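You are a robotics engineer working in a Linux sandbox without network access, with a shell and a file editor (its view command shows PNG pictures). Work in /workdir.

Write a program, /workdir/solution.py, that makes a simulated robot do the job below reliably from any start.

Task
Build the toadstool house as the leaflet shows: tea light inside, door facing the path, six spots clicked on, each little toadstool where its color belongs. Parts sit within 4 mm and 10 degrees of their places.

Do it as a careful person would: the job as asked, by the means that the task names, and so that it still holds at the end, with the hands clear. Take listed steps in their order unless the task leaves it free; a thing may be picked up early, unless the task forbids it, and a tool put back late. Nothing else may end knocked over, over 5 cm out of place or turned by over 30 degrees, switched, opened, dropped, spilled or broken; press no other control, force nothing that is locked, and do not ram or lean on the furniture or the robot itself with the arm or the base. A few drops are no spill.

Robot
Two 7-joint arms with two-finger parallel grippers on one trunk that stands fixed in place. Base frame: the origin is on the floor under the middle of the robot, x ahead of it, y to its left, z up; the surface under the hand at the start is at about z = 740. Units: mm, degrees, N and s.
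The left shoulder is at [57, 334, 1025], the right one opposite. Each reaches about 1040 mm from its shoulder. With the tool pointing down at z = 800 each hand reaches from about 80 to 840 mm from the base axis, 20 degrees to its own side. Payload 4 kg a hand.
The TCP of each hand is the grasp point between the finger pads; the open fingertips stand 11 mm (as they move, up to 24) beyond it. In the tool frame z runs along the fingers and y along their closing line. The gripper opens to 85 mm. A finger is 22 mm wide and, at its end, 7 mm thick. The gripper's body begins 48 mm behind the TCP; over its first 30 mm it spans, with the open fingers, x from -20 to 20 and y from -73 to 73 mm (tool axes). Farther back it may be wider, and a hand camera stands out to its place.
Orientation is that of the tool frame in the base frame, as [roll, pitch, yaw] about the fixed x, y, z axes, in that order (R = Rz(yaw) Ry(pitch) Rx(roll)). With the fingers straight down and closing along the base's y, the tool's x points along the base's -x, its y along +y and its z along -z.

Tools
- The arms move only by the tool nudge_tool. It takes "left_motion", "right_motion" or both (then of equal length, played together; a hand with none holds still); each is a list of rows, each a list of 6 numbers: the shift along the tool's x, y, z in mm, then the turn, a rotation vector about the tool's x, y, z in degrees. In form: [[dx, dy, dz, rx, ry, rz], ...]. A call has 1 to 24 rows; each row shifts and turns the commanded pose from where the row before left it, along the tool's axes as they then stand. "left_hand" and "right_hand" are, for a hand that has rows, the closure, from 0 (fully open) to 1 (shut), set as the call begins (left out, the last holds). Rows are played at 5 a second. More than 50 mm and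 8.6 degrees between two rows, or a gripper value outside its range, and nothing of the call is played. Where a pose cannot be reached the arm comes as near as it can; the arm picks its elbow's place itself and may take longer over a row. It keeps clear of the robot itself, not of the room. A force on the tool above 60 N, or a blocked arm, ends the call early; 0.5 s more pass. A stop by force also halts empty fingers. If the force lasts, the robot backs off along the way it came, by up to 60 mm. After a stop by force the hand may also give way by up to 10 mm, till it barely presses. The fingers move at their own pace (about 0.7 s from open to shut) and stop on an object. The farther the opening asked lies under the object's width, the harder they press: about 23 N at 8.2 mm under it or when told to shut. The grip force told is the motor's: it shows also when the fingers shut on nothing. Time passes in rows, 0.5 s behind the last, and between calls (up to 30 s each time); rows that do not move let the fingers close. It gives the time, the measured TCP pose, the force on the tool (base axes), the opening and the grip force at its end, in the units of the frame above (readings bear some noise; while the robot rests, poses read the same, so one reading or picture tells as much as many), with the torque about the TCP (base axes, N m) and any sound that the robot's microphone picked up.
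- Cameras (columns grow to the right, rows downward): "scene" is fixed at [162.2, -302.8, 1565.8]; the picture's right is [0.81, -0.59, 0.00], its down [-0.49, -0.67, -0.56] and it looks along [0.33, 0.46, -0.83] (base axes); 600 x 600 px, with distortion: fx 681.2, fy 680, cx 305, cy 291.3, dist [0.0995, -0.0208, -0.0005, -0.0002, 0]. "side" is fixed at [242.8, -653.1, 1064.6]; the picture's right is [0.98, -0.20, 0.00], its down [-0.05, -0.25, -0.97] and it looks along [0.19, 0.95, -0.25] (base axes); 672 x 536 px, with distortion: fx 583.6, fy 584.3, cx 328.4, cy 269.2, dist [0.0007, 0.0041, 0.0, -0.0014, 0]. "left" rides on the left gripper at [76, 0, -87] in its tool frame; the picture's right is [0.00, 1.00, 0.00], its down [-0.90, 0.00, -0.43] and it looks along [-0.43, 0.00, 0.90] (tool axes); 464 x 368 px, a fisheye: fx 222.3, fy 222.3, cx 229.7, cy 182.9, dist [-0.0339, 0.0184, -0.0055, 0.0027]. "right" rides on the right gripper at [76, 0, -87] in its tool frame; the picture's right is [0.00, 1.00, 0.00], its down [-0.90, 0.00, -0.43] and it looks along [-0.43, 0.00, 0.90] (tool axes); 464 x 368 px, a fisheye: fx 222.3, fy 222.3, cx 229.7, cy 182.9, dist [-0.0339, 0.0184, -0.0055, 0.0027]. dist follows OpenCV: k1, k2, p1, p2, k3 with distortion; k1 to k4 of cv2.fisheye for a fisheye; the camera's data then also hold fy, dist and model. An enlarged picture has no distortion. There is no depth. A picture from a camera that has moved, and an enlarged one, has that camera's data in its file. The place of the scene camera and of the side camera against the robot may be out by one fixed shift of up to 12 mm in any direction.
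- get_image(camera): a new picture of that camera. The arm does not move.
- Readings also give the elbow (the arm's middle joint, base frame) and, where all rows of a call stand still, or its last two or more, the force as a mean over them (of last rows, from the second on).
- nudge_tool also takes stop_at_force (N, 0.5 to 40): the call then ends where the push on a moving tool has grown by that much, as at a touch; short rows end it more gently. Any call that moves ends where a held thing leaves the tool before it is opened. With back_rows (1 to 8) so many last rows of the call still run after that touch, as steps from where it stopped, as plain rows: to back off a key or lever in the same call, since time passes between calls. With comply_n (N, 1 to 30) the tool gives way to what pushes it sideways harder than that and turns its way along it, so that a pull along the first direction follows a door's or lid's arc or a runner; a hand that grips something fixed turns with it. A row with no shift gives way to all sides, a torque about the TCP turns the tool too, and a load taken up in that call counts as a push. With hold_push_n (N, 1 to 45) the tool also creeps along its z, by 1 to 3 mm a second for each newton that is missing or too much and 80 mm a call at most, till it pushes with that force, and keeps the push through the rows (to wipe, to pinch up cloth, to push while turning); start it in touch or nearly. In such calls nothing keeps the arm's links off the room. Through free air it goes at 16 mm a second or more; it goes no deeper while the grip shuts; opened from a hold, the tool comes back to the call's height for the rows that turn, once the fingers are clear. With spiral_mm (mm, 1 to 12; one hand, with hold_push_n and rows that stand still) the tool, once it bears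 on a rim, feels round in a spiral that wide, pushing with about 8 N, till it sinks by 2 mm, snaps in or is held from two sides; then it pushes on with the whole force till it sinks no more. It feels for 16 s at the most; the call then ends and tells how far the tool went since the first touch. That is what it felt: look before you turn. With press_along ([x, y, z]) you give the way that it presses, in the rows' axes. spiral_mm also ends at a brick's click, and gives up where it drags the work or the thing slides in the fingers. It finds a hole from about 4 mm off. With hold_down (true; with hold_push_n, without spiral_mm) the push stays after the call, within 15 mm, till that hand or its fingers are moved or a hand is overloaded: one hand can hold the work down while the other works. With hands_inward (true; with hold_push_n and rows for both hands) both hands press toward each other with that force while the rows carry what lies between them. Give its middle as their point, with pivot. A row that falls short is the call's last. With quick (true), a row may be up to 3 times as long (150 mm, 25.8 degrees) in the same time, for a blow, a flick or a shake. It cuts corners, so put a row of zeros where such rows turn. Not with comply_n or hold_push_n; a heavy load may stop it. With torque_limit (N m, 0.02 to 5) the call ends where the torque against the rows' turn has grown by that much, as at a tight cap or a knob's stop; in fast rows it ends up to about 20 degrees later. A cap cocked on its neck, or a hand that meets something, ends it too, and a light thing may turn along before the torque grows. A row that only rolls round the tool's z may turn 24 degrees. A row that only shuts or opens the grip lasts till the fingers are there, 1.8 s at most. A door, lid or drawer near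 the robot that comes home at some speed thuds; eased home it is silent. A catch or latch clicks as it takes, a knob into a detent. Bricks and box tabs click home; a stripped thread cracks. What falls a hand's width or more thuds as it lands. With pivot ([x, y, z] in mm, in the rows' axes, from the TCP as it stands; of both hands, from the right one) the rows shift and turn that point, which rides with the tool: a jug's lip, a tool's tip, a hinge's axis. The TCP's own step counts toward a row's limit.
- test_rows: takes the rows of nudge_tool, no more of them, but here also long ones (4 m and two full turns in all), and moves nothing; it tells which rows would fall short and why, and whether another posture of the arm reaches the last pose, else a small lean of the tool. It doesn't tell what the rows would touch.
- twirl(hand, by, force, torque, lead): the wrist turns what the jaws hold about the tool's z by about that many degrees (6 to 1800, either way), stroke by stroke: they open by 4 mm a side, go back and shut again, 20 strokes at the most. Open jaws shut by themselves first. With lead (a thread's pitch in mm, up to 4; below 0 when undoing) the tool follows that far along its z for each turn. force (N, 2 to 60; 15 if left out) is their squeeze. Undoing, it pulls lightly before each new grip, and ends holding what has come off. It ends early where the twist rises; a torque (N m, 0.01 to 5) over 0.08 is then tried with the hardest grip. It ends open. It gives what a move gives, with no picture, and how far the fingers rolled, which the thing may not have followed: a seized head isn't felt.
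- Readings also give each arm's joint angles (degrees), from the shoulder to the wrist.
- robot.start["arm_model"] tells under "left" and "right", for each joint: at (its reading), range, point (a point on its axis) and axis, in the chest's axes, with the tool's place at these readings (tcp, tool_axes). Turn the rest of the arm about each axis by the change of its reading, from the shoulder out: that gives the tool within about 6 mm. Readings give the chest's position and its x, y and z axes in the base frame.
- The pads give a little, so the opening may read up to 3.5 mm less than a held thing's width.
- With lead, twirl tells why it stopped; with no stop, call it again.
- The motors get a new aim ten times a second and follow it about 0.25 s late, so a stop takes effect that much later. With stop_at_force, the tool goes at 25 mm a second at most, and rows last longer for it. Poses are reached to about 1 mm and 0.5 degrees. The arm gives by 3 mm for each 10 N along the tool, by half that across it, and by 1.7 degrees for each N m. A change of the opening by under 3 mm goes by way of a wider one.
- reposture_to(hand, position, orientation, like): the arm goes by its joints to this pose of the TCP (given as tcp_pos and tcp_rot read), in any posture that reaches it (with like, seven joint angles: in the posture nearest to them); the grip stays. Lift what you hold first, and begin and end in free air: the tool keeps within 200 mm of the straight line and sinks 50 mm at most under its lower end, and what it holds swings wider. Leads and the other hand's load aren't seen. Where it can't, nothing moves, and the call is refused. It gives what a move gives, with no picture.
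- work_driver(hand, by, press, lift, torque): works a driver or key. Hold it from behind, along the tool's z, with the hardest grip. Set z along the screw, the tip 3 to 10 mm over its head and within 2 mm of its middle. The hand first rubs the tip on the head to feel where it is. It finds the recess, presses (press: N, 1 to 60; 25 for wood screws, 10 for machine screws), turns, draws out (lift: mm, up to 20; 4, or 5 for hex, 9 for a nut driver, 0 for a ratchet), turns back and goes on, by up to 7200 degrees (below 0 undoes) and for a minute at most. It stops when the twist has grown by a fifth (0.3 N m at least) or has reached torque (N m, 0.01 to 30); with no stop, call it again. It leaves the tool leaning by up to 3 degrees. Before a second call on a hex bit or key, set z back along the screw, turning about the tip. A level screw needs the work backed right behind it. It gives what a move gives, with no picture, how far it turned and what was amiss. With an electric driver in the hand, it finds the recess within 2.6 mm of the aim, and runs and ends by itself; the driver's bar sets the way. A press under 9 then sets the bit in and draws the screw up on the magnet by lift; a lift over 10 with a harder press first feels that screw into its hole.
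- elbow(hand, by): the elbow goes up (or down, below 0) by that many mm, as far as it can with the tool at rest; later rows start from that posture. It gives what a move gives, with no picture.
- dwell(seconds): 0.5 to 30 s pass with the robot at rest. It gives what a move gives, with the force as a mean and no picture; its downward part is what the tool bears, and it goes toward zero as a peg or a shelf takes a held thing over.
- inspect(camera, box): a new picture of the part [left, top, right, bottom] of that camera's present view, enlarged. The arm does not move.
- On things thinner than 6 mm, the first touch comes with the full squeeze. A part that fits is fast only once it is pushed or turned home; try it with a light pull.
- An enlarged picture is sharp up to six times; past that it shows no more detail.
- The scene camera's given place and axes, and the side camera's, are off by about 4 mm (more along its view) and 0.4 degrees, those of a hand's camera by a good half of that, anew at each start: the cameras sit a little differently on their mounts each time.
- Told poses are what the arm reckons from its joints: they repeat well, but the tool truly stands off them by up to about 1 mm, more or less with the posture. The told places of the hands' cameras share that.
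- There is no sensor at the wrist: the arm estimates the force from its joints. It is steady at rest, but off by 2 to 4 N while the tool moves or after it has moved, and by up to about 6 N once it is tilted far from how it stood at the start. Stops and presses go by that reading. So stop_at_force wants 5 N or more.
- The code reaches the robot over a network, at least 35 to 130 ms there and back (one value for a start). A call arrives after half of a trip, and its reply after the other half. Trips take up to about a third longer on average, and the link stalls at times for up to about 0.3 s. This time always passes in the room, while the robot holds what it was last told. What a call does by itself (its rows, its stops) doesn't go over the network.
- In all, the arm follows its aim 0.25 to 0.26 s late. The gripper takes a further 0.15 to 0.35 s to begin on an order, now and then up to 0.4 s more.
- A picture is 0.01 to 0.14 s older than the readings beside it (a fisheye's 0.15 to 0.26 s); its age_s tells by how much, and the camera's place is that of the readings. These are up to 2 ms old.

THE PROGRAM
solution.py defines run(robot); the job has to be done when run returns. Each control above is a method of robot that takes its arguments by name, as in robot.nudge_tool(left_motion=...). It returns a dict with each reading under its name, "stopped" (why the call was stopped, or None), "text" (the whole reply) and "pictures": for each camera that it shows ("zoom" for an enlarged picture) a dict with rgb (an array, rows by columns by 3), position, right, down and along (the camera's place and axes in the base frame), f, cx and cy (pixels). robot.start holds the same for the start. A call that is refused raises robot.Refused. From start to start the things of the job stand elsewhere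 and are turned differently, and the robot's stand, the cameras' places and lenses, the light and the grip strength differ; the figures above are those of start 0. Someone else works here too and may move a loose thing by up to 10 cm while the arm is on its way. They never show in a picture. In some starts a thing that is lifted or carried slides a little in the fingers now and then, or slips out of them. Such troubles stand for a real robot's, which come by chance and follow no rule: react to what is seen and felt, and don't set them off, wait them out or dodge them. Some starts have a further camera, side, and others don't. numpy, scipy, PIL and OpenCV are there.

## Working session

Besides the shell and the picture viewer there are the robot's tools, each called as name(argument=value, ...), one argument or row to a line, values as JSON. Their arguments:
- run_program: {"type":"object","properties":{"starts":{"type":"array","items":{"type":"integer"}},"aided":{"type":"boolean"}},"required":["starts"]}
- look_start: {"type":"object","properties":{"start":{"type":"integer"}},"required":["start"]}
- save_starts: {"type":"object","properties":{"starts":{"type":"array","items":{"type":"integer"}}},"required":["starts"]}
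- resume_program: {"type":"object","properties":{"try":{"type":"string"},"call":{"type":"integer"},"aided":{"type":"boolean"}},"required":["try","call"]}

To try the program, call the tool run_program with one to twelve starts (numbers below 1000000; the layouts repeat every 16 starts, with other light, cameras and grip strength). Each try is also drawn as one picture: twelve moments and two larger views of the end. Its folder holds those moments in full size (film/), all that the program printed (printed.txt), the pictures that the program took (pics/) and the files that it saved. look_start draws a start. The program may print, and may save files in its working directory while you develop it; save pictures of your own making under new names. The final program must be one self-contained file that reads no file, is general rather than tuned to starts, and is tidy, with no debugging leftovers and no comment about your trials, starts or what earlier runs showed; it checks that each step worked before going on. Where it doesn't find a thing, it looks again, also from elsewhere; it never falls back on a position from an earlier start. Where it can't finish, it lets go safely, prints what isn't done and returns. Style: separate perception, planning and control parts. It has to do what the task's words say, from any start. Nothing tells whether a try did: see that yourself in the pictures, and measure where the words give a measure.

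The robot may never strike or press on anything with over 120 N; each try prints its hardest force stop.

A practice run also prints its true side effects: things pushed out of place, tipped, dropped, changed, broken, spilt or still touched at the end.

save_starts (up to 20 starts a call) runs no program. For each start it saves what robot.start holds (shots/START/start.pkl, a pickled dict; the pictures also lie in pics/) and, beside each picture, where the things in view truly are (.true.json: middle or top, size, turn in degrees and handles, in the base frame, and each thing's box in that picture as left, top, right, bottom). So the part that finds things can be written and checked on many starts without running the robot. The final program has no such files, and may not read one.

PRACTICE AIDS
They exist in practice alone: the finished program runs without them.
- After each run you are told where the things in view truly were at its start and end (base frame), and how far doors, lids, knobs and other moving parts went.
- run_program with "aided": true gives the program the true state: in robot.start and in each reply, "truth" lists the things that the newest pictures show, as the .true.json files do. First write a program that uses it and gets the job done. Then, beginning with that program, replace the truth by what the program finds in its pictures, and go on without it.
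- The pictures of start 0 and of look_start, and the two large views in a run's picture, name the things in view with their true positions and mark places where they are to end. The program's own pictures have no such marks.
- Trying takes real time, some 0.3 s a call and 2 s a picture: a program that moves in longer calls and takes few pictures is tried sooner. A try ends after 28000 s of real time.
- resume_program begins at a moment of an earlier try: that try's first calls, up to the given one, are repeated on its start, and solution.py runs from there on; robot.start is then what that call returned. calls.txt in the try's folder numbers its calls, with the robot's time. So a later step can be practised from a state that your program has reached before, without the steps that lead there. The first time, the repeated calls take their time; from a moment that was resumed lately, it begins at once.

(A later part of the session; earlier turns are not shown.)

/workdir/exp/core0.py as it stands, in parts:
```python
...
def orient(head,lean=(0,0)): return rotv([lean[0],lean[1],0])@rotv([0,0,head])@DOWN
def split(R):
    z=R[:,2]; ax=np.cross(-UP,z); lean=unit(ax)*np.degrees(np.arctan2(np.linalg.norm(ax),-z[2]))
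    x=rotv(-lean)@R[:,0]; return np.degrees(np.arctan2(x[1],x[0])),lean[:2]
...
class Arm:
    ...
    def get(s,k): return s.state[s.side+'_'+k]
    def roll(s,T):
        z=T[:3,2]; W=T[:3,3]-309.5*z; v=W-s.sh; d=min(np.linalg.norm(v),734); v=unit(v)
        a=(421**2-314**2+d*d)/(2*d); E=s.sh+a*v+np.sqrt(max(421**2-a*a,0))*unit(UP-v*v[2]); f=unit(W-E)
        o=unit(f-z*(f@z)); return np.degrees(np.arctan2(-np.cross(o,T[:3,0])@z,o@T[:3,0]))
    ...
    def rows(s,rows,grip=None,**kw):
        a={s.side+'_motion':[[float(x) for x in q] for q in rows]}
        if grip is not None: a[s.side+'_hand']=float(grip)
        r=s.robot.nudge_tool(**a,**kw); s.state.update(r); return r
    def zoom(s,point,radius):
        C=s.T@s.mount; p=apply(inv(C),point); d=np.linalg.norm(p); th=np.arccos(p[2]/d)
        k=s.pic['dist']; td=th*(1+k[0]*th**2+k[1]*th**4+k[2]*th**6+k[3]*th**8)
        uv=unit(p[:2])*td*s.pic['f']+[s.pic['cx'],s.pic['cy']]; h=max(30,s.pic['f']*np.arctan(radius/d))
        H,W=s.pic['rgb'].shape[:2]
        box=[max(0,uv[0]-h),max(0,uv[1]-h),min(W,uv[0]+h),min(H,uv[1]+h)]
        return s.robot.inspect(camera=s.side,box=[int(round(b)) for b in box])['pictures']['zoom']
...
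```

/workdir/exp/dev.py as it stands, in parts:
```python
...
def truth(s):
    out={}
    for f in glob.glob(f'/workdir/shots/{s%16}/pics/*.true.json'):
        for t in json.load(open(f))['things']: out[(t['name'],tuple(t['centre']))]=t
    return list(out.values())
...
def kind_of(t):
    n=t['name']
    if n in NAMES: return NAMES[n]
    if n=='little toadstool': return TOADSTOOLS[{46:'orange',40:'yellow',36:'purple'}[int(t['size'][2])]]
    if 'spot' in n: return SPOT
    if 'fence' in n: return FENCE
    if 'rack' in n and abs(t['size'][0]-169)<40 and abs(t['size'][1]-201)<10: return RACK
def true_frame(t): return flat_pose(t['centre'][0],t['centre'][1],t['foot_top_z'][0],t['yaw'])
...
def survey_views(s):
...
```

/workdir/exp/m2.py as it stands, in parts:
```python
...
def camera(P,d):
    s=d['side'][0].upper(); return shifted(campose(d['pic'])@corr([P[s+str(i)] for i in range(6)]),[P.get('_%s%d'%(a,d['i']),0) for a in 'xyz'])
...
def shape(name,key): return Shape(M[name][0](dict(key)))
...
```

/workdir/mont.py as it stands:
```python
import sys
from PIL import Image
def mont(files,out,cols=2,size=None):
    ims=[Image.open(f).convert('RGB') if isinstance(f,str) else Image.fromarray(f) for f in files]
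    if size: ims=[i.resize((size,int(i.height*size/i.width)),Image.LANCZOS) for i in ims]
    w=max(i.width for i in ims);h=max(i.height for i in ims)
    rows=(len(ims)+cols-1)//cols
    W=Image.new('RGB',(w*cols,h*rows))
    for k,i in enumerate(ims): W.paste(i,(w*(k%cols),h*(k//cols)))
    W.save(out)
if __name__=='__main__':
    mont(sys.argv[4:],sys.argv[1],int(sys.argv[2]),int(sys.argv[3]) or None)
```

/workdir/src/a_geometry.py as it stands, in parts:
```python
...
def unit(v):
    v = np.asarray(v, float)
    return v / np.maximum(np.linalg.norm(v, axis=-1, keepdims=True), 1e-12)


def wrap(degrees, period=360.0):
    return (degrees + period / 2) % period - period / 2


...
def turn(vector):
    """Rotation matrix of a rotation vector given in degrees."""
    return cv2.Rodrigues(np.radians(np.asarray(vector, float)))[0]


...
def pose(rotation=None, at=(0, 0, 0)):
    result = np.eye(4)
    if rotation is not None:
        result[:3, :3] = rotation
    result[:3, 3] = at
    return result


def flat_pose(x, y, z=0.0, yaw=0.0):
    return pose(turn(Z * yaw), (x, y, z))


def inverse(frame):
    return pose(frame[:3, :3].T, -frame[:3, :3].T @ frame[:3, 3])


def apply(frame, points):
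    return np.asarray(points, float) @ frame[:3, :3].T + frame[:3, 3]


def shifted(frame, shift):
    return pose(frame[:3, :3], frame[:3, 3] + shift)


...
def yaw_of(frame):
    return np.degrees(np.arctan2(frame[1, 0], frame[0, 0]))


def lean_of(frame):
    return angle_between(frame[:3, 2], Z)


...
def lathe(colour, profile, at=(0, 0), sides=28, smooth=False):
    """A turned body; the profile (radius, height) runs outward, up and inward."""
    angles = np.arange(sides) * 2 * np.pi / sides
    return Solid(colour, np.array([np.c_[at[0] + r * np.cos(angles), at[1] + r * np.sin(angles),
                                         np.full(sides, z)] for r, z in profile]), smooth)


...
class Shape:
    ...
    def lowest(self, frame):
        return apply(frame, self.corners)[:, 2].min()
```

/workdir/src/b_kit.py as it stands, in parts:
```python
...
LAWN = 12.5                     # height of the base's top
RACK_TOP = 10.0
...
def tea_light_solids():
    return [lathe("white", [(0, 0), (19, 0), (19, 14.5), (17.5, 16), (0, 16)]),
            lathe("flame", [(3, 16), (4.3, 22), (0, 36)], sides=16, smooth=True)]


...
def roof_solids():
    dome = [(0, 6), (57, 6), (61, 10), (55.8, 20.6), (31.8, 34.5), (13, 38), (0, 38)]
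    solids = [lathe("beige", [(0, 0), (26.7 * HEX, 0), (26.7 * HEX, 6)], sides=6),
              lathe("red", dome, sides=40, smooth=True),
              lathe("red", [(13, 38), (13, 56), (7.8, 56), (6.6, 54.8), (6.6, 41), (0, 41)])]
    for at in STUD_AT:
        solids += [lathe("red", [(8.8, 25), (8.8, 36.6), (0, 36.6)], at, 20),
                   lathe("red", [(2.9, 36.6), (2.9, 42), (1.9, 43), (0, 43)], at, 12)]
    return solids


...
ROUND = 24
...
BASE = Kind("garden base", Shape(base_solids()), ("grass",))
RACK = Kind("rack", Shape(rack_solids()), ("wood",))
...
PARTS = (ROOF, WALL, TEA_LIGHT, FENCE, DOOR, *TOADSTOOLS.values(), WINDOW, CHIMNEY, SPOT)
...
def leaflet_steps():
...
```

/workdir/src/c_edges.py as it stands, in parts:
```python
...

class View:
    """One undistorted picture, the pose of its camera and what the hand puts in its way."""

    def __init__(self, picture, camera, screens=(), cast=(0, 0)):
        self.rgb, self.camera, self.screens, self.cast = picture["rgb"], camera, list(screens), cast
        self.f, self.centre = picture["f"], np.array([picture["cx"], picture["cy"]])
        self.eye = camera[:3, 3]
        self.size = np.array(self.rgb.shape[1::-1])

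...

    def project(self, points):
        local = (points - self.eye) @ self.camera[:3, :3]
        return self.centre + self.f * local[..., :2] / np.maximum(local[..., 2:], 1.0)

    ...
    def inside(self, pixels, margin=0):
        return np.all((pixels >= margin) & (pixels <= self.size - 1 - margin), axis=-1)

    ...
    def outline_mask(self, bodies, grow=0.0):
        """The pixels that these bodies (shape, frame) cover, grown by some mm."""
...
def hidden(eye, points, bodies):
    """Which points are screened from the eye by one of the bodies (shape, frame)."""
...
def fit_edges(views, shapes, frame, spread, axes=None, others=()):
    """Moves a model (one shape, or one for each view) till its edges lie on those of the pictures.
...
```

```bash
cd /workdir; python3 - <<'E'
p='/workdir/src/c_edges.py'
s=open(p).read()
old=s[s.index('class View:'):s.index('    def project(self, points):')]
new='''# Colours against the table's: mean and spread of log(red/green), log(blue/green), log(brightness).
TINTS = {"table": ((0, -0.01, -0.15), (0.028, 0.04, 0.4)),
         "wood": ((0.38, -0.38, -0.15), (0.06, 0.09, 0.4)),
         "grass": ((-0.24, -0.57, -0.55), (0.06, 0.11, 0.4)),
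         "white": ((0.13, 0.05, 0.25), (0.04, 0.06, 0.35)),
         "stone": ((0.13, 0.04, 0.0), (0.04, 0.06, 0.3)),
         "slate": ((0.14, 0.03, -0.55), (0.035, 0.05, 0.27)),
         "beige": ((0.17, -0.11, -0.2), (0.05, 0.09, 0.5)),
         "flame": ((0.28, -0.28, 0.0), (0.08, 0.17, 0.3)),
         "brown": ((0.6, -0.4, -1.2), (0.13, 0.15, 0.45)),
         "blue": ((-0.3, 0.55, -0.85), (0.2, 0.22, 0.4)),
         "red": ((1.25, -0.03, -0.65), (0.28, 0.12, 0.35)),
         "orange": ((0.66, -0.9, -0.35), (0.09, 0.3, 0.3)),
         "yellow": ((0.29, -1.3, -0.25), (0.08, 0.4, 0.3)),
         "purple": ((0.5, 0.78, -0.3), (0.12, 0.17, 0.3))}
COLOURS = sorted(TINTS)
GROUNDS = ("table", "wood", "grass")


def tints_of(rgb):
    red, green, blue = cv2.split(np.log(cv2.GaussianBlur(rgb.astype(np.float32), (0, 0), 1.0) + 4))
    return np.dstack([red - green, blue - green, (red + green + blue) / 3])


def table_tint(tints, guess, widths):
    """The commonest bright tint near a guess, and its brightness."""
    tints = tints.reshape(-1, 3)[::7]
    tints = tints[tints[:, 2] > 4.3] if np.any(tints[:, 2] > 4.3) else tints
    for width in widths:
        weights = np.exp(-0.5 * np.sum((tints[:, :2] - guess[:2]) ** 2, 1) / width ** 2)
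        guess = (weights @ tints + 100 * np.asarray(guess)) / (weights.sum() + 100)
    return guess


class View:
    """One undistorted picture, the pose of its camera and what the hand puts in its way."""

    def __init__(self, picture, camera, screens=(), table=(-0.07, -0.19, 5.0)):
        self.rgb, self.camera, self.screens, self.table = picture["rgb"], camera, list(screens), table
        self.f, self.centre = picture["f"], np.array([picture["cx"], picture["cy"]])
        self.eye = camera[:3, 3]
        self.size = np.array(self.rgb.shape[1::-1])

    @functools.cached_property
    def tone(self):
        return cv2.GaussianBlur(np.log(self.rgb.astype(np.float32) + 25), (0, 0), 0.8)

    @functools.cached_property
    def evidence(self):
        """For each colour and pixel: from -1 (it is not that colour) to 1 (it is)."""
        tints = tints_of(self.rgb)
        tints -= table_tint(tints, self.table, [0.025] * 4)
        likelihood = {}
        for colour, (mean, spread) in TINTS.items():
            distance = np.sum(((tints - np.float32(mean)) / np.float32(spread)) ** 2, 2)
            likelihood[colour] = -0.5 * distance - np.float32(np.log(np.prod(spread)))
        odds = [likelihood[colour] - np.max([likelihood[g] for g in GROUNDS if g != colour], 0).clip(1)
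                for colour in COLOURS]
        return np.tanh(np.array(odds) / 2).astype(np.float16)

    def shows(self, colours):
        return np.max([self.evidence[COLOURS.index(colour)] for colour in colours], 0) > 0

'''
s=s.replace(old,new)
open(p,'w').write(s)
E
cat >> exp/dev.py <<'E'
def sv(s):
    V=survey_views(s)
    for side in ('left','right'):
        W=[v for v in V if v.side==side]
        t=table_tint(np.array([tints_of(v.rgb)[::3,::3] for v in W]),W[0].table,[0.06]*4+[0.03]*6)
        for v in W: v.table=t
    return V
PAL=dict(table=(90,110,90),wood=(200,150,90),grass=(40,160,30),white=(255,255,255),stone=(170,170,200),slate=(60,60,110),beige=(255,220,170),flame=(255,120,200),brown=(110,50,10),blue=(0,80,255),red=(220,0,0),orange=(255,128,0),yellow=(255,255,0),purple=(150,0,220))
def labels(v):
    e=v.evidence.astype(np.float32); im=np.array([PAL[c] for c in COLOURS],np.uint8)[e.argmax(0)]; im[e.max(0)<0]=0; return im
E
cat > /tmp/t.py <<'E'
exec(open('/workdir/exp/dev.py').read())
ims=[]
for s,ids in ((5,(1,4,5,7,13,15)),(15,(1,3,4,7,13,17)),(9,(0,3,4,7,13,16))):
    V=sv(s); print(V[0].table,V[-1].table)
    t=time.time(); ims+=[V[i].rgb for i in ids]+[labels(V[i]) for i in ids]; print(time.time()-t)
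mont(ims,'/tmp/m.png',6,290)
E
python3 /tmp/t.py
```

```text
[-0.06 -0.22  4.84] [-0.   -0.23  4.9 ]
0.7285768985748291
[-0.1  -0.17  5.01] [-0.1  -0.14  5.07]
0.7061526775360107
[-0.09 -0.21  4.97] [-0.09 -0.17  5.17]
0.7192411422729492
```

View /tmp/m.png

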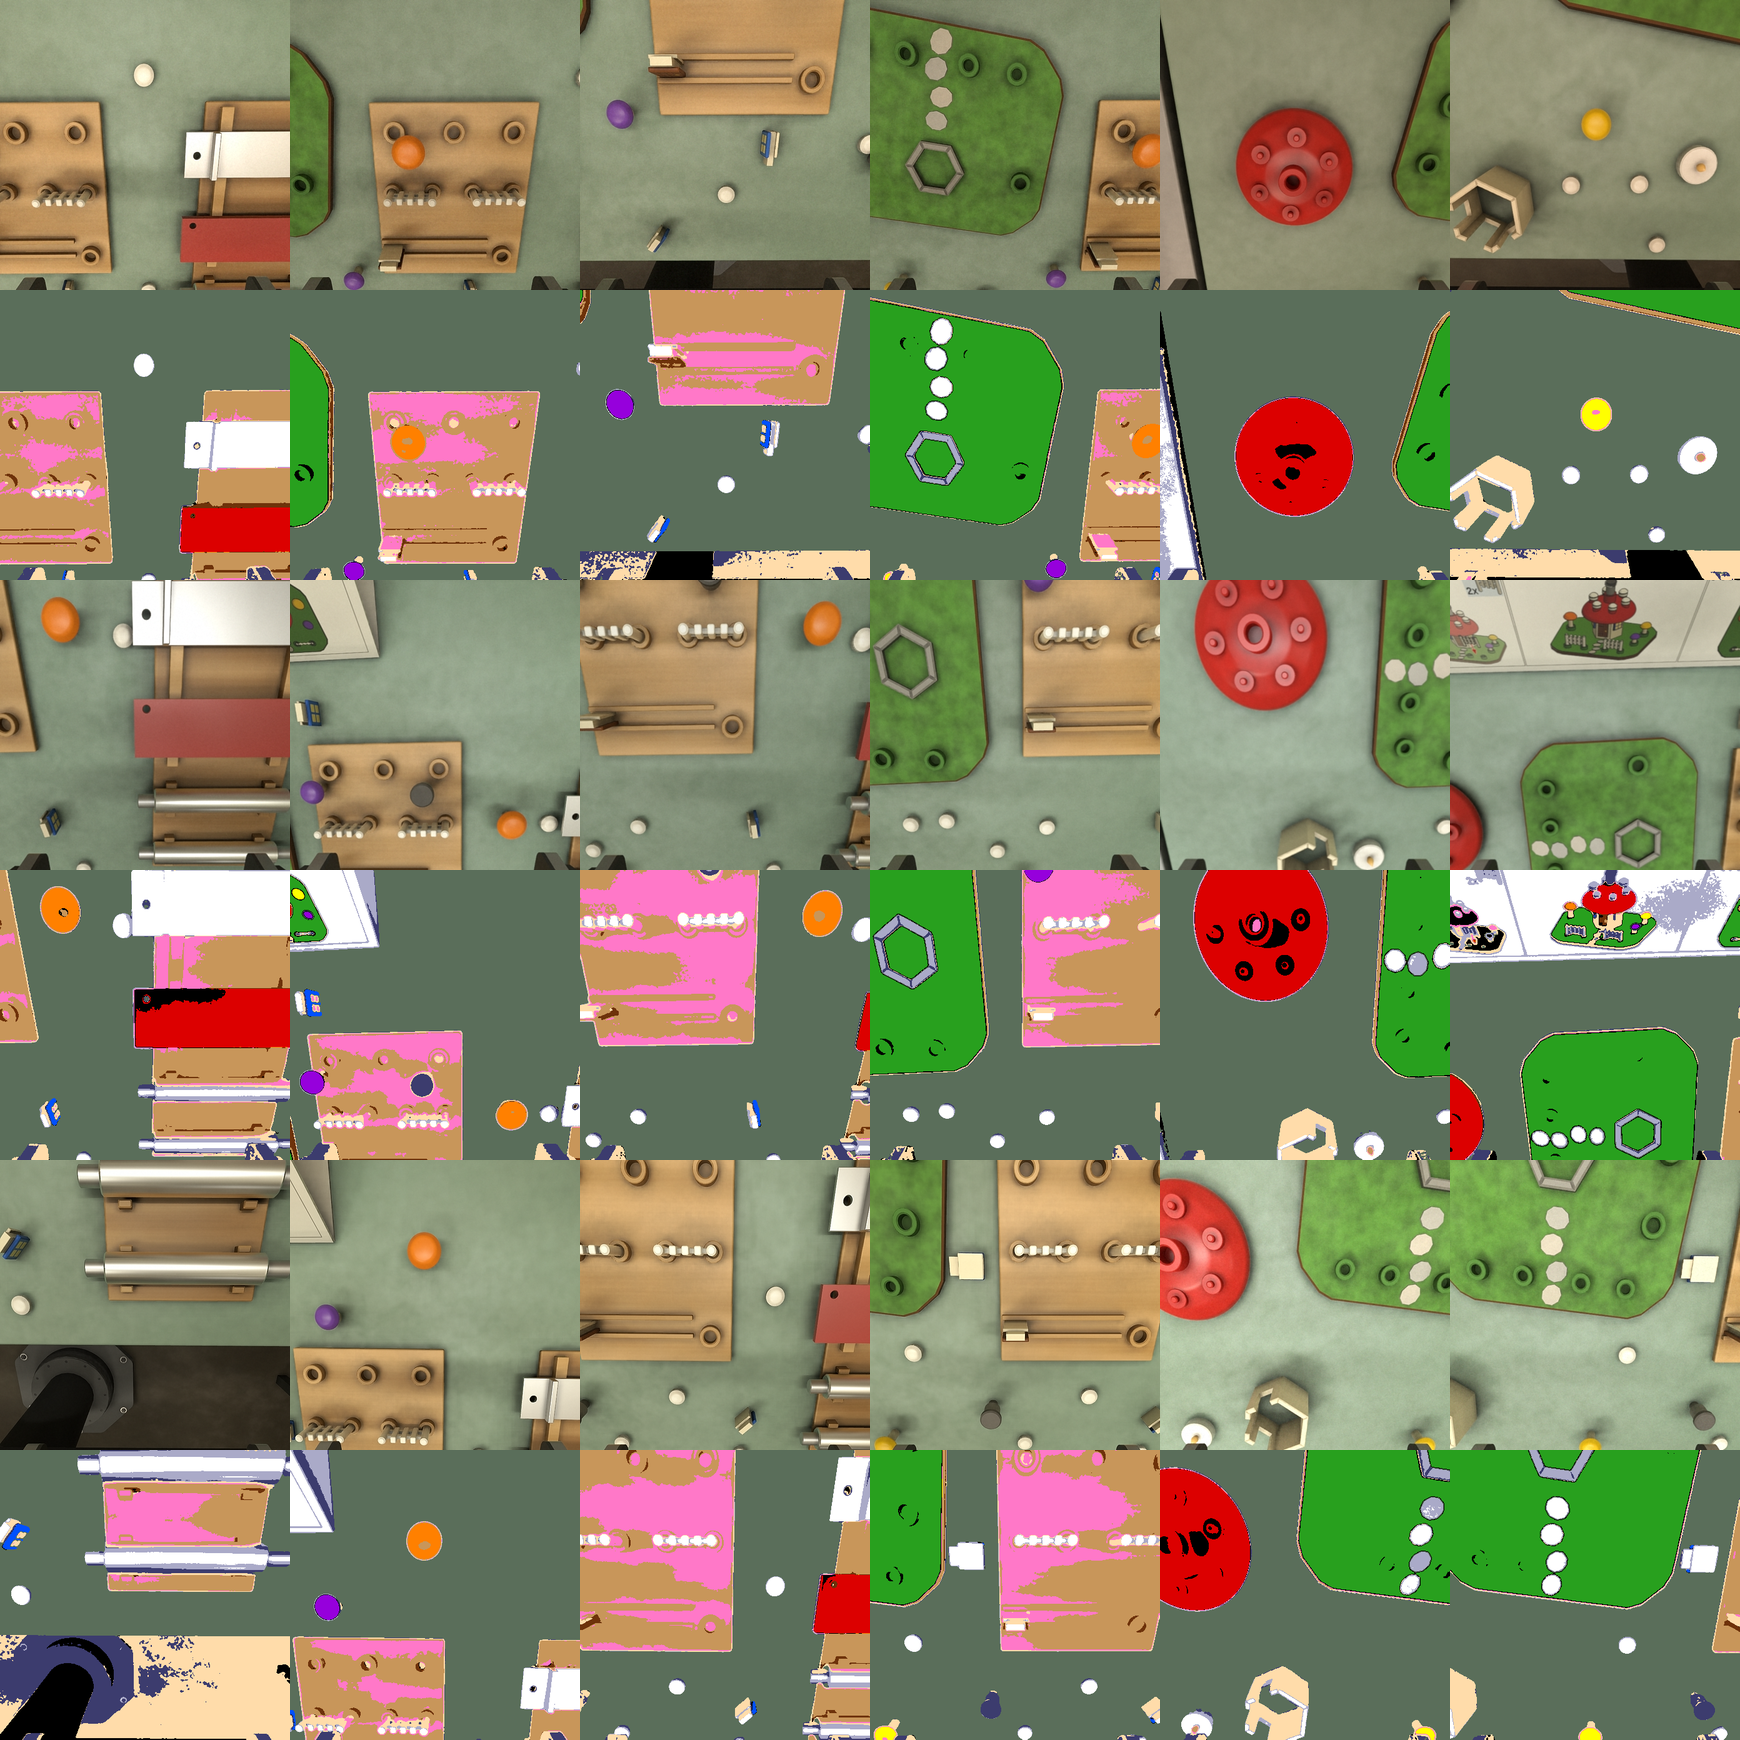

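```bash
cd /workdir; python3 - <<'E'
p='/workdir/src/c_edges.py'
s=open(p).read()
s=s.replace('''         "flame": ((0.28, -0.28, 0.0), (0.08, 0.17, 0.3)),\n''','')
s=s.replace('"wood": ((0.38, -0.38, -0.15), (0.06, 0.09, 0.4))','"wood": ((0.37, -0.36, -0.15), (0.06, 0.085, 0.4))')
s=s.replace('"red": ((1.25, -0.03, -0.65), (0.28, 0.12, 0.35))','"red": ((1.1, 0, -0.55), (0.3, 0.11, 0.35))')
open(p,'w').write(s)
p='/workdir/src/b_kit.py'
s=open(p).read()
s=s.replace('lathe("flame"','lathe("beige"')
open(p,'w').write(s)
E
cat > src/d_search.py <<'E'
# =============================================================================
# Perception: finding the things and keeping track of them
# =============================================================================

FIELD = np.array([[200, -460], [940, 680]])     # the corners of what is searched and mapped
FOUND = 0.55                                    # quality from which a sighting counts


@dataclass(eq=False)
class Thing:
    kind: Kind
    frame: np.ndarray
    rest: int = 0               # how it lies, as an index into kind.rests
    quality: float = 1.0
    on: "Thing" = None          # what it has been built onto

    @property
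    def body(self):
        return self.kind.shape, self.frame

    @property
    def middle(self):
        return apply(self.frame, self.kind.shape.middle)


def resting_pose(kind, rest, xy, floor, yaw):
    """The pose of a part that lies so, with its middle over xy."""
    tilted = pose(turn(kind.rests[rest]))
    middle = apply(tilted, kind.shape.middle)
    return flat_pose(*xy, floor, yaw) @ shifted(tilted, [-middle[0], -middle[1], -kind.shape.lowest(tilted)])


def distinct_yaws(kind, rest, step=15):
    lean = kind.rests[rest]
    if not any(lean) or kind.symmetry == ROUND and lean[0] > 150:
        return np.arange(0, 360 / kind.symmetry, step)
    return np.arange(0, 360, step)


def field_grid(step, height):
    xs, ys = np.arange(*FIELD[:, 0], step), np.arange(*FIELD[:, 1], step)
    return np.stack(np.broadcast_arrays(xs[:, None], ys[None, :], float(height)), -1)


def mosaic(view, layer, grid):
    """A layer of the picture read out at the grid's points; 0 where the picture ends."""
    return cv2.remap(layer.astype(np.float32), view.project(grid).astype(np.float32), None, cv2.INTER_NEAREST)


def colour_match(view, shape, frame, shifts, others):
    """For each shift the model's area that has its colour less what hasn't; and its area in view."""
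    points, areas, colours = shape.patches
    points = apply(frame, points)
    areas = np.sum((areas @ frame[:3, :3].T) * unit(view.eye - points), 1)
    seen = (areas > 0) & view.inside(view.project(points))
    seen[seen] = ~hidden(view.eye, points[seen], [*view.screens, (shape, frame), *others])
    pixels = np.clip(np.round(view.project(points[seen] + shifts[:, None])), 0, view.size - 1).astype(int)
    evidence = view.evidence[np.searchsorted(COLOURS, colours[seen]), pixels[..., 1], pixels[..., 0]]
    return evidence @ areas[seen], areas[seen].sum()


def quality_of(views, shape, fit, others):
    """From 0 to 1: the colours match, the edges are there and bare ground lies around."""
    matched = area = bare = around = 0
    for view in views:
        match, seen = colour_match(view, shape, fit.frame, np.zeros((1, 3)), others)
        body = [(shape, fit.frame)]
        ring = view.outline_mask(body, 4.5) & ~view.outline_mask(body, 2) & ~view.outline_mask(others + view.screens, 1)
        matched, area = matched + match[0], area + seen
        bare, around = bare + view.shows(GROUNDS)[ring].sum(), around + ring.sum()
    colour, clear = (1 + matched / max(area, 1)) / 2, (bare + 20) / (around + 20)
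    return colour * np.sqrt(fit.support * (0.2 + 0.8 * clear)) * min(fit.samples / 30, 1)


class World:
    """What is known of the table and the things on it."""

    def __init__(self, table_height):
        self.table = table_height
        self.things = []
        self.clutter = None         # height of everything that is not of the kit

    def of(self, kind):
        return [thing for thing in self.things if thing.kind is kind]

    def loose(self, kind):
        return [thing for thing in self.of(kind) if thing.on is None]

    def bodies(self, near=None, reach=130, without=None):
        return [thing.body for thing in self.things if thing is not without and (
            near is None or np.linalg.norm(thing.middle[:2] - near[:2]) < reach + thing.kind.shape.radius)]

    def move(self, thing, frame):
        """Corrects a thing's pose; what is built onto it goes along."""
        change = frame @ inverse(thing.frame)
        for other in self.things:
            if other.on is thing:
                self.move(other, change @ other.frame)
        thing.frame = frame

    def floor(self, xy):
        """The height of what a loose part would lie on here."""
        for kind, top in ((RACK, RACK_TOP), (BASE, LAWN)):
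            for thing in self.of(kind):
                local = apply(inverse(thing.frame), (*xy, thing.frame[2, 3]))
                if np.all(np.abs(local[:2]) < kind.shape.corners.max(0)[:2]):
                    return thing.frame[2, 3] + top
        return self.table

    def identify(self, views, kind, xy, reach, without=None):
        """The likeliest pose of such a thing with its middle within reach of xy."""
        centre = np.array([*xy, self.table + kind.shape.middle[2]])
        views = [view for view in views if view.inside(view.project(centre), -0.3 * kind.shape.radius)]
        views = sorted(views, key=lambda view: np.abs(view.project(centre) - view.size / 2).max())[:4]
        if not views:
            return Thing(kind, pose(at=centre), quality=0)
        others = self.bodies(centre, 80, without)
        steps = np.linspace(-reach, reach, 13)
        shifts = np.array([(dx, dy, 0) for dx in steps for dy in steps])
        floors = np.array([self.floor(xy + shift[:2]) for shift in shifts])
        guesses = []
        for floor, rest in itertools.product(set(floors), range(len(kind.rests))):
            allowed = shifts[floors == floor]
            frames = [resting_pose(kind, rest, xy, floor, yaw) for yaw in distinct_yaws(kind, rest)]
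            scores = np.array([sum(colour_match(view, kind.shape, frame, allowed, others)[0] for view in views)
                               for frame in frames])
            best = scores.max(1)
            peaks = (best >= np.roll(best, 1)) & (best >= np.roll(best, -1)) | (len(best) < 6)
            guesses += [(best[k], rest, shifted(frames[k], allowed[scores[k].argmax()])) for k in np.flatnonzero(peaks)]
        guesses.sort(key=lambda guess: -guess[0])
        sightings = [self.refined(views, Thing(kind, frame, rest), (0.6 + reach / 10, 6), others)
                     for score, rest, frame in guesses[:7] if score > 0.6 * guesses[0][0]]
        return max(sightings, key=lambda thing: thing.quality, default=Thing(kind, pose(at=centre), quality=0))

    @staticmethod
    def refined(views, thing, doubt, others):
        """A resting thing fitted to the edges, given the doubt of its place and its yaw."""
        fit = fit_edges(views, thing.kind.shape, thing.frame, (doubt[0], doubt[0], 0.3, 0.05, 0.05, doubt[1]),
                        pose(at=thing.middle), others)
        return Thing(thing.kind, fit.frame, thing.rest, quality_of(views, thing.kind.shape, fit, others))

    def seeds(self, views, kind, count):
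        """Places where the pictures show the kind's colours and no known thing accounts for them."""
        step, size = 2.5, min(np.ptp(kind.shape.corners, axis=0)[:2].max(), 160)
        grid = field_grid(step, self.table + 0.6 * kind.shape.corners[:, 2].max())
        parts = [thing.body for thing in self.things if thing.kind not in (BASE, RACK)]
        votes = seen = 0
        for view in views:
            open_to_view = ~view.outline_mask(view.screens)
            votes = votes + mosaic(view, view.shows(kind.marks) & open_to_view & ~view.outline_mask(parts, 1.5), grid)
            seen = seen + mosaic(view, open_to_view, grid)
        votes = votes / np.maximum(seen, 1)
        response = (ndimage.gaussian_filter(votes, 0.3 * size / step)
                    - ndimage.gaussian_filter(votes, 0.6 * size / step))
        peaks = np.argwhere((response == ndimage.maximum_filter(response, int(size / step))) & (response > 0.03))
        return [grid[i, j, :2] for i, j in sorted(peaks, key=lambda peak: -response[tuple(peak)])[:count]]

    def search(self, views, kind):
        """Adds the things of this kind that are still missing, as far as the pictures show them."""
        missing = kind.count - len(self.of(kind))
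        if missing < 1:
            return
        reach = 6 + 0.2 * kind.shape.radius
        sightings = [self.identify(views, kind, xy, reach) for xy in self.seeds(views, kind, 2 * missing + 10)]
        print(kind.name, [(round(t.quality,2), t.rest, t.middle[:2].round().tolist()) for t in sorted(sightings, key=lambda thing: -thing.quality)[:missing+2]]) #DEV
        for thing in sorted(sightings, key=lambda thing: -thing.quality):
            apart = all(np.linalg.norm(thing.middle - other.middle) > 14 for other in self.things)
            if thing.quality > FOUND and apart and len(self.of(kind)) < kind.count:
                self.things.append(thing)
E
cat >> exp/dev.py <<'E'
def compare(W,s):
    out=[]
    for t in truth(s):
        k=kind_of(t); c=np.array(t['centre'])
        m=min(W.of(k),key=lambda h:np.linalg.norm(h.middle-c),default=None)
        if m is None: out.append('MISSING '+k.name); continue
        d=m.middle-c; dy=wrap(yaw_of(m.frame)-t['yaw'],360/k.symmetry) if k.symmetry!=ROUND and t['tilt']<1 else 0
        if np.linalg.norm(d[:2])>3 or abs(dy)>6 or abs(lean_of(m.frame)-t['tilt'])>8: out.append('%s d=%s yaw %.0f lean %.0f/%.0f'%(k.name,d,dy,lean_of(m.frame),t['tilt']))
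    return out
E
cat > /tmp/t.py <<'E'
exec(open('/workdir/exp/dev.py').read())
for s in map(int,sys.argv[1:]):
    V=sv(s); W=World(738.5)
    for k in (BASE,RACK,*PARTS):
        t=time.time(); W.search(V,k); print('    %.1fs'%(time.time()-t),end='')
    print('\nSTART',s,compare(W,s))
E
python3 /tmp/t.py 10 15
```

```text
garden base [(np.float64(0.59), 0, [496.0, 108.0]), (np.float64(0.5), 0, [502.0, 99.0]), (0, 0, [815.0, -22.0])]
    5.7srack [(np.float64(0.68), 0, [550.0, -133.0]), (np.float64(0.3), 0, [421.0, -431.0]), (0, 0, [558.0, 560.0])]
    2.2sroof [(np.float64(0.85), 0, [677.0, 335.0]), (np.float64(0.26), 0, [520.0, -372.0]), (0, 0, [848.0, 128.0])]
    1.1swall [(np.float64(0.35), 0, [267.0, -404.0]), (np.float64(0.32), 0, [268.0, -263.0]), (np.float64(0.32), 0, [816.0, 278.0])]
    6.2stea light [(np.float64(0.69), 2, [415.0, 333.0]), (np.float64(0.58), 1, [387.0, -354.0]), (np.float64(0.55), 1, [368.0, -411.0])]
    5.2sfence [(np.float64(0.44), 0, [378.0, -402.0]), (np.float64(0.35), 1, [621.0, -340.0]), (np.float64(0.31), 1, [805.0, -85.0]), (np.float64(0.25), 1, [291.0, -22.0])]
    4.5sdoor [(np.float64(0.77), 0, [478.0, -75.0]), (np.float64(0.55), 1, [698.0, -218.0]), (np.float64(0.5), 1, [542.0, 329.0])]
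    5.5spurple toadstool [(np.float64(0.91), 0, [341.0, 5.0]), (0, 0, [890.0, -45.0]), (0, 0, [808.0, -55.0])]
    0.8syellow toadstool [(np.float64(0.7), 2, [656.0, -76.0]), (0, 0, [822.0, -55.0]), (0, 0, [815.0, 102.0])]
    1.3sorange toadstool [(np.float64(0.85), 0, [397.0, -167.0]), (0, 0, [818.0, 15.0])]
    0.6swindow [(np.float64(0.86), 1, [689.0, -219.0]), (np.float64(0.59), 0, [644.0, 91.0]), (np.float64(0.47), 1, [378.0, -420.0]), (np.float64(0.43), 0, [346.0, -286.0])]
    8.7schimney [(np.float64(0.78), 0, [732.0, 18.0]), (np.float64(0.46), 1, [893.0, -105.0]), (np.float64(0.43), 2, [376.0, -338.0])]
    2.8sspot [(np.float64(0.9), 0, [385.0, -115.0]), (np.float64(0.87), 0, [344.0, -181.0]), (np.float64(0.86), 0, [343.0, -286.0]), (np.float64(0.83), 0, [525.0, -266.0]), (np.float64(0.78), 0, [341.0, 185.0]), (np.float64(0.74), 2, [745.0, 107.0]), (np.float64(0.68), 1, [380.0, -325.0]), (np.float64(0.54), 0, [410.0, 106.0])]
    8.2s
START 10 ['garden base d=[-0.42  3.81 -1.39] yaw 0 lean 0/0', 'tea light d=[-10.83  -0.78  -6.91] yaw 0 lean 134/0', 'MISSING wall', 'MISSING fence', 'MISSING fence', 'spot d=[-3.08  0.92 -1.52] yaw 0 lean 0/0']
garden base [(np.float64(0.62), 0, [641.0, 158.0]), (np.float64(0.37), 0, [625.0, 160.0]), (0, 0, [882.0, 18.0])]
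    5.7srack [(np.float64(0.53), 0, [652.0, -63.0]), (0, 0, [480.0, -345.0]), (0, 0, [658.0, -350.0])]
    2.4sroof [(np.float64(0.83), 0, [659.0, 371.0]), (np.float64(0.16), 0, [581.0, -350.0]), (0, 0, [872.0, 25.0])]
    1.2swall [(np.float64(0.8), 0, [434.0, 326.0]), (np.float64(0.33), 0, [858.0, 325.0]), (np.float64(0.25), 0, [463.0, 541.0])]
    6.1stea light [(np.float64(0.68), 2, [857.0, -404.0]), (np.float64(0.67), 0, [423.0, 247.0]), (np.float64(0.42), 1, [417.0, -301.0])]
    5.3sfence [(np.float64(0.34), 1, [855.0, -36.0]), (np.float64(0.33), 1, [672.0, -412.0]), (np.float64(0.31), 0, [426.0, -313.0]), (np.float64(0.29), 1, [850.0, 99.0])]
    4.7sdoor [(np.float64(0.64), 1, [883.0, -397.0]), (np.float64(0.6), 0, [587.0, 9.0]), (np.float64(0.45), 0, [427.0, -403.0])]
    3.8spurple toadstool [(np.float64(0.57), 0, [703.0, 11.0]), (0, 0, [862.0, -5.0])]
    0.8syellow toadstool [(np.float64(0.66), 0, [378.0, 30.0]), (0, 0, [882.0, -2.0]), (0, 0, [865.0, 150.0])]
    0.9sorange toadstool [(np.float64(0.73), 0, [669.0, -200.0]), (np.float64(0.13), 1, [866.0, 70.0]), (np.float64(0.1), 1, [867.0, 75.0])]
    1.9swindow [(np.float64(0.7), 0, [783.0, 14.0]), (np.float64(0.69), 0, [469.0, -155.0]), (np.float64(0.51), 0, [425.0, -427.0]), (np.float64(0.47), 1, [494.0, -420.0])]
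    8.7schimney [(np.float64(0.55), 0, [702.0, -107.0]), (np.float64(0.46), 1, [841.0, 351.0]), (np.float64(0.44), 1, [493.0, -428.0])]
    2.3sspot [(np.float64(0.81), 0, [394.0, -186.0]), (np.float64(0.81), 0, [459.0, -12.0]), (np.float64(0.78), 0, [661.0, -249.0]), (np.float64(0.72), 0, [424.0, 51.0]), (np.float64(0.71), 0, [463.0, 157.0]), (np.float64(0.7), 0, [468.0, 113.0]), (np.float64(0.63), 0, [639.0, 199.0]), (np.float64(0.6), 1, [828.0, 315.0])]
    9.2s
START 15 ['tea light d=[ 431.99 -650.8    -7.  ] yaw 0 lean 134/0', 'door d=[ 293.47 -398.81  -31.5 ] yaw 179 lean 90/0', 'MISSING fence', 'MISSING fence']
```

```bash
cd /workdir; cat > exp/calib.py <<'E'
import pickle
def run(robot):
    st=dict(robot.start); L=Arm(robot,'left',st); R=Arm(robot,'right',st); data=[]
    B=BASES[[k for k in BASES if abs(np.array(BASES[k][3])-np.array([t['centre'] for t in st['truth'] if t['name']=='garden base'][0])).max()<3][0]]
    c=np.array([B[0],B[1],752.])
    def shot(A,name,p,rad):
        z=A.zoom(p,rad); data.append(dict(name=name,side=A.side,pic=z,T=A.T,width=A.get('width'),q=A.get('joint angles'),mount=A.mount,target=p,base=B))
    def view(A,p,head,lean):
        Rm=orient(head,lean); ang=22; d=np.array([-np.sin(np.radians(ang)),0,np.cos(np.radians(ang))])*245
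        T=pose(Rm,np.array(p)-Rm@(A.mount[:3,3]+d))
        if np.linalg.norm(T[:3,3]-309.5*T[:3,2]-A.sh)>720 or abs(A.roll(T))>160: return False
        r=A.move(T); A.rows([[0]*6]*2)
        if r['stopped'] or 'out of reach' in r['text']: print(A.side,head,lean,r['stopped'],'REACH')
        return True
    L.move(pose(orient(0),[330,534,1050]))
    for A in (R,L):
        A.move(pose(orient(0),[600,-150 if A is R else 250,900]))
        for w in (0.35,0.7,0):
            A.rows([[0]*6]*5,w); shot(A,'pads',apply(A.T,[0,0,5]),52 if w<0.2 else 40 if w<.5 else 28)
        az=np.degrees(np.arctan2(c[1]-A.sh[1],c[0]-A.sh[0])); o=np.array([np.sin(np.radians(az)),-np.cos(np.radians(az))]); t=np.array([-o[1],o[0]])
        for head,lean in ((-140,5*o),(-70,5*o+20*t),(0,5*o),(0,32*o),(70,5*o-20*t),(140,5*o),(140,30*o)):
            if view(A,c,az+head,lean): shot(A,'base',c,125)
        A.move(pose(orient(0),[450,A.sh[1]*.6,1000])); A.move(pose(orient(0),[330,A.sh[1]*1.6,1050]))
    pickle.dump(data,open('collect.pkl','wb'))
E
python3 - <<'E'
exec(open('/workdir/exp/dev.py').read())
B={}
for s in range(16):
    b=[t for t in truth(s) if t['name']=='garden base'][0]; B[s]=(b['centre'][0],b['centre'][1],b['yaw'],b['centre'])
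    F=true_frame(b); sh=np.array([57,334.]); sr=np.array([57,-334.])
    T=[F@st.seat for st in leaflet_steps() if st.onto is BASE]
    print(s,B[s][:3],'L',[int(np.linalg.norm(t[:2,3]-sh)) for t in T[1:]],'R',[int(np.linalg.norm(t[:2,3]-sr)) for t in T[1:]])
open('/workdir/solution.py','w').write(open('/workdir/exp/core0.py').read()+'BASES='+repr(B)+'\n'+open('/workdir/exp/calib.py').read())
E
```

```text
0 (480.0, 150.0, -90.0) L [488, 491, 540, 462, 377, 423] R [662, 569, 608, 732, 640, 559]
1 (544.0, 206.0, -10.0) L [501, 592, 593, 409, 465, 562] R [752, 766, 813, 710, 641, 698]
2 (558.0, 106.0, 89.0) L [523, 535, 480, 567, 634, 599] R [644, 738, 704, 584, 690, 752]
3 (571.0, 247.0, -86.0) L [550, 535, 589, 537, 442, 469] R [797, 706, 747, 862, 765, 690]
4 (504.0, 67.0, -4.0) L [507, 606, 589, 425, 514, 598] R [622, 655, 695, 564, 515, 591]
5 (589.0, 109.0, 81.0) L [548, 576, 520, 578, 658, 636] R [672, 769, 739, 604, 706, 776]
6 (659.0, 193.0, -94.0) L [647, 624, 679, 640, 542, 560] R [821, 729, 770, 887, 790, 715]
7 (393.0, 254.0, 88.0) L [316, 353, 297, 347, 425, 408] R [663, 762, 743, 582, 671, 755]
8 (480.0, 86.0, -89.0) L [516, 530, 576, 477, 404, 463] R [618, 527, 570, 682, 586, 511]
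9 (683.0, 213.0, -97.0) L [667, 635, 691, 667, 566, 573] R [851, 757, 796, 920, 826, 747]
10 (496.0, 104.0, -90.0) L [522, 530, 578, 488, 410, 463] R [641, 550, 592, 707, 611, 535]
11 (596.0, 183.0, -89.0) L [588, 578, 630, 570, 479, 511] R [769, 679, 721, 832, 734, 661]
12 (530.0, 150.0, -90.0) L [535, 533, 584, 511, 424, 466] R [698, 606, 647, 764, 669, 592]
13 (573.0, 166.0, -84.0) L [570, 572, 622, 541, 458, 504] R [742, 656, 701, 800, 699, 632]
14 (572.0, 297.0, -4.0) L [517, 604, 609, 425, 471, 570] R [839, 857, 903, 791, 728, 790]
15 (640.0, 159.0, -177.0) L [619, 521, 540, 705, 637, 540] R [745, 704, 665, 822, 846, 770]
```

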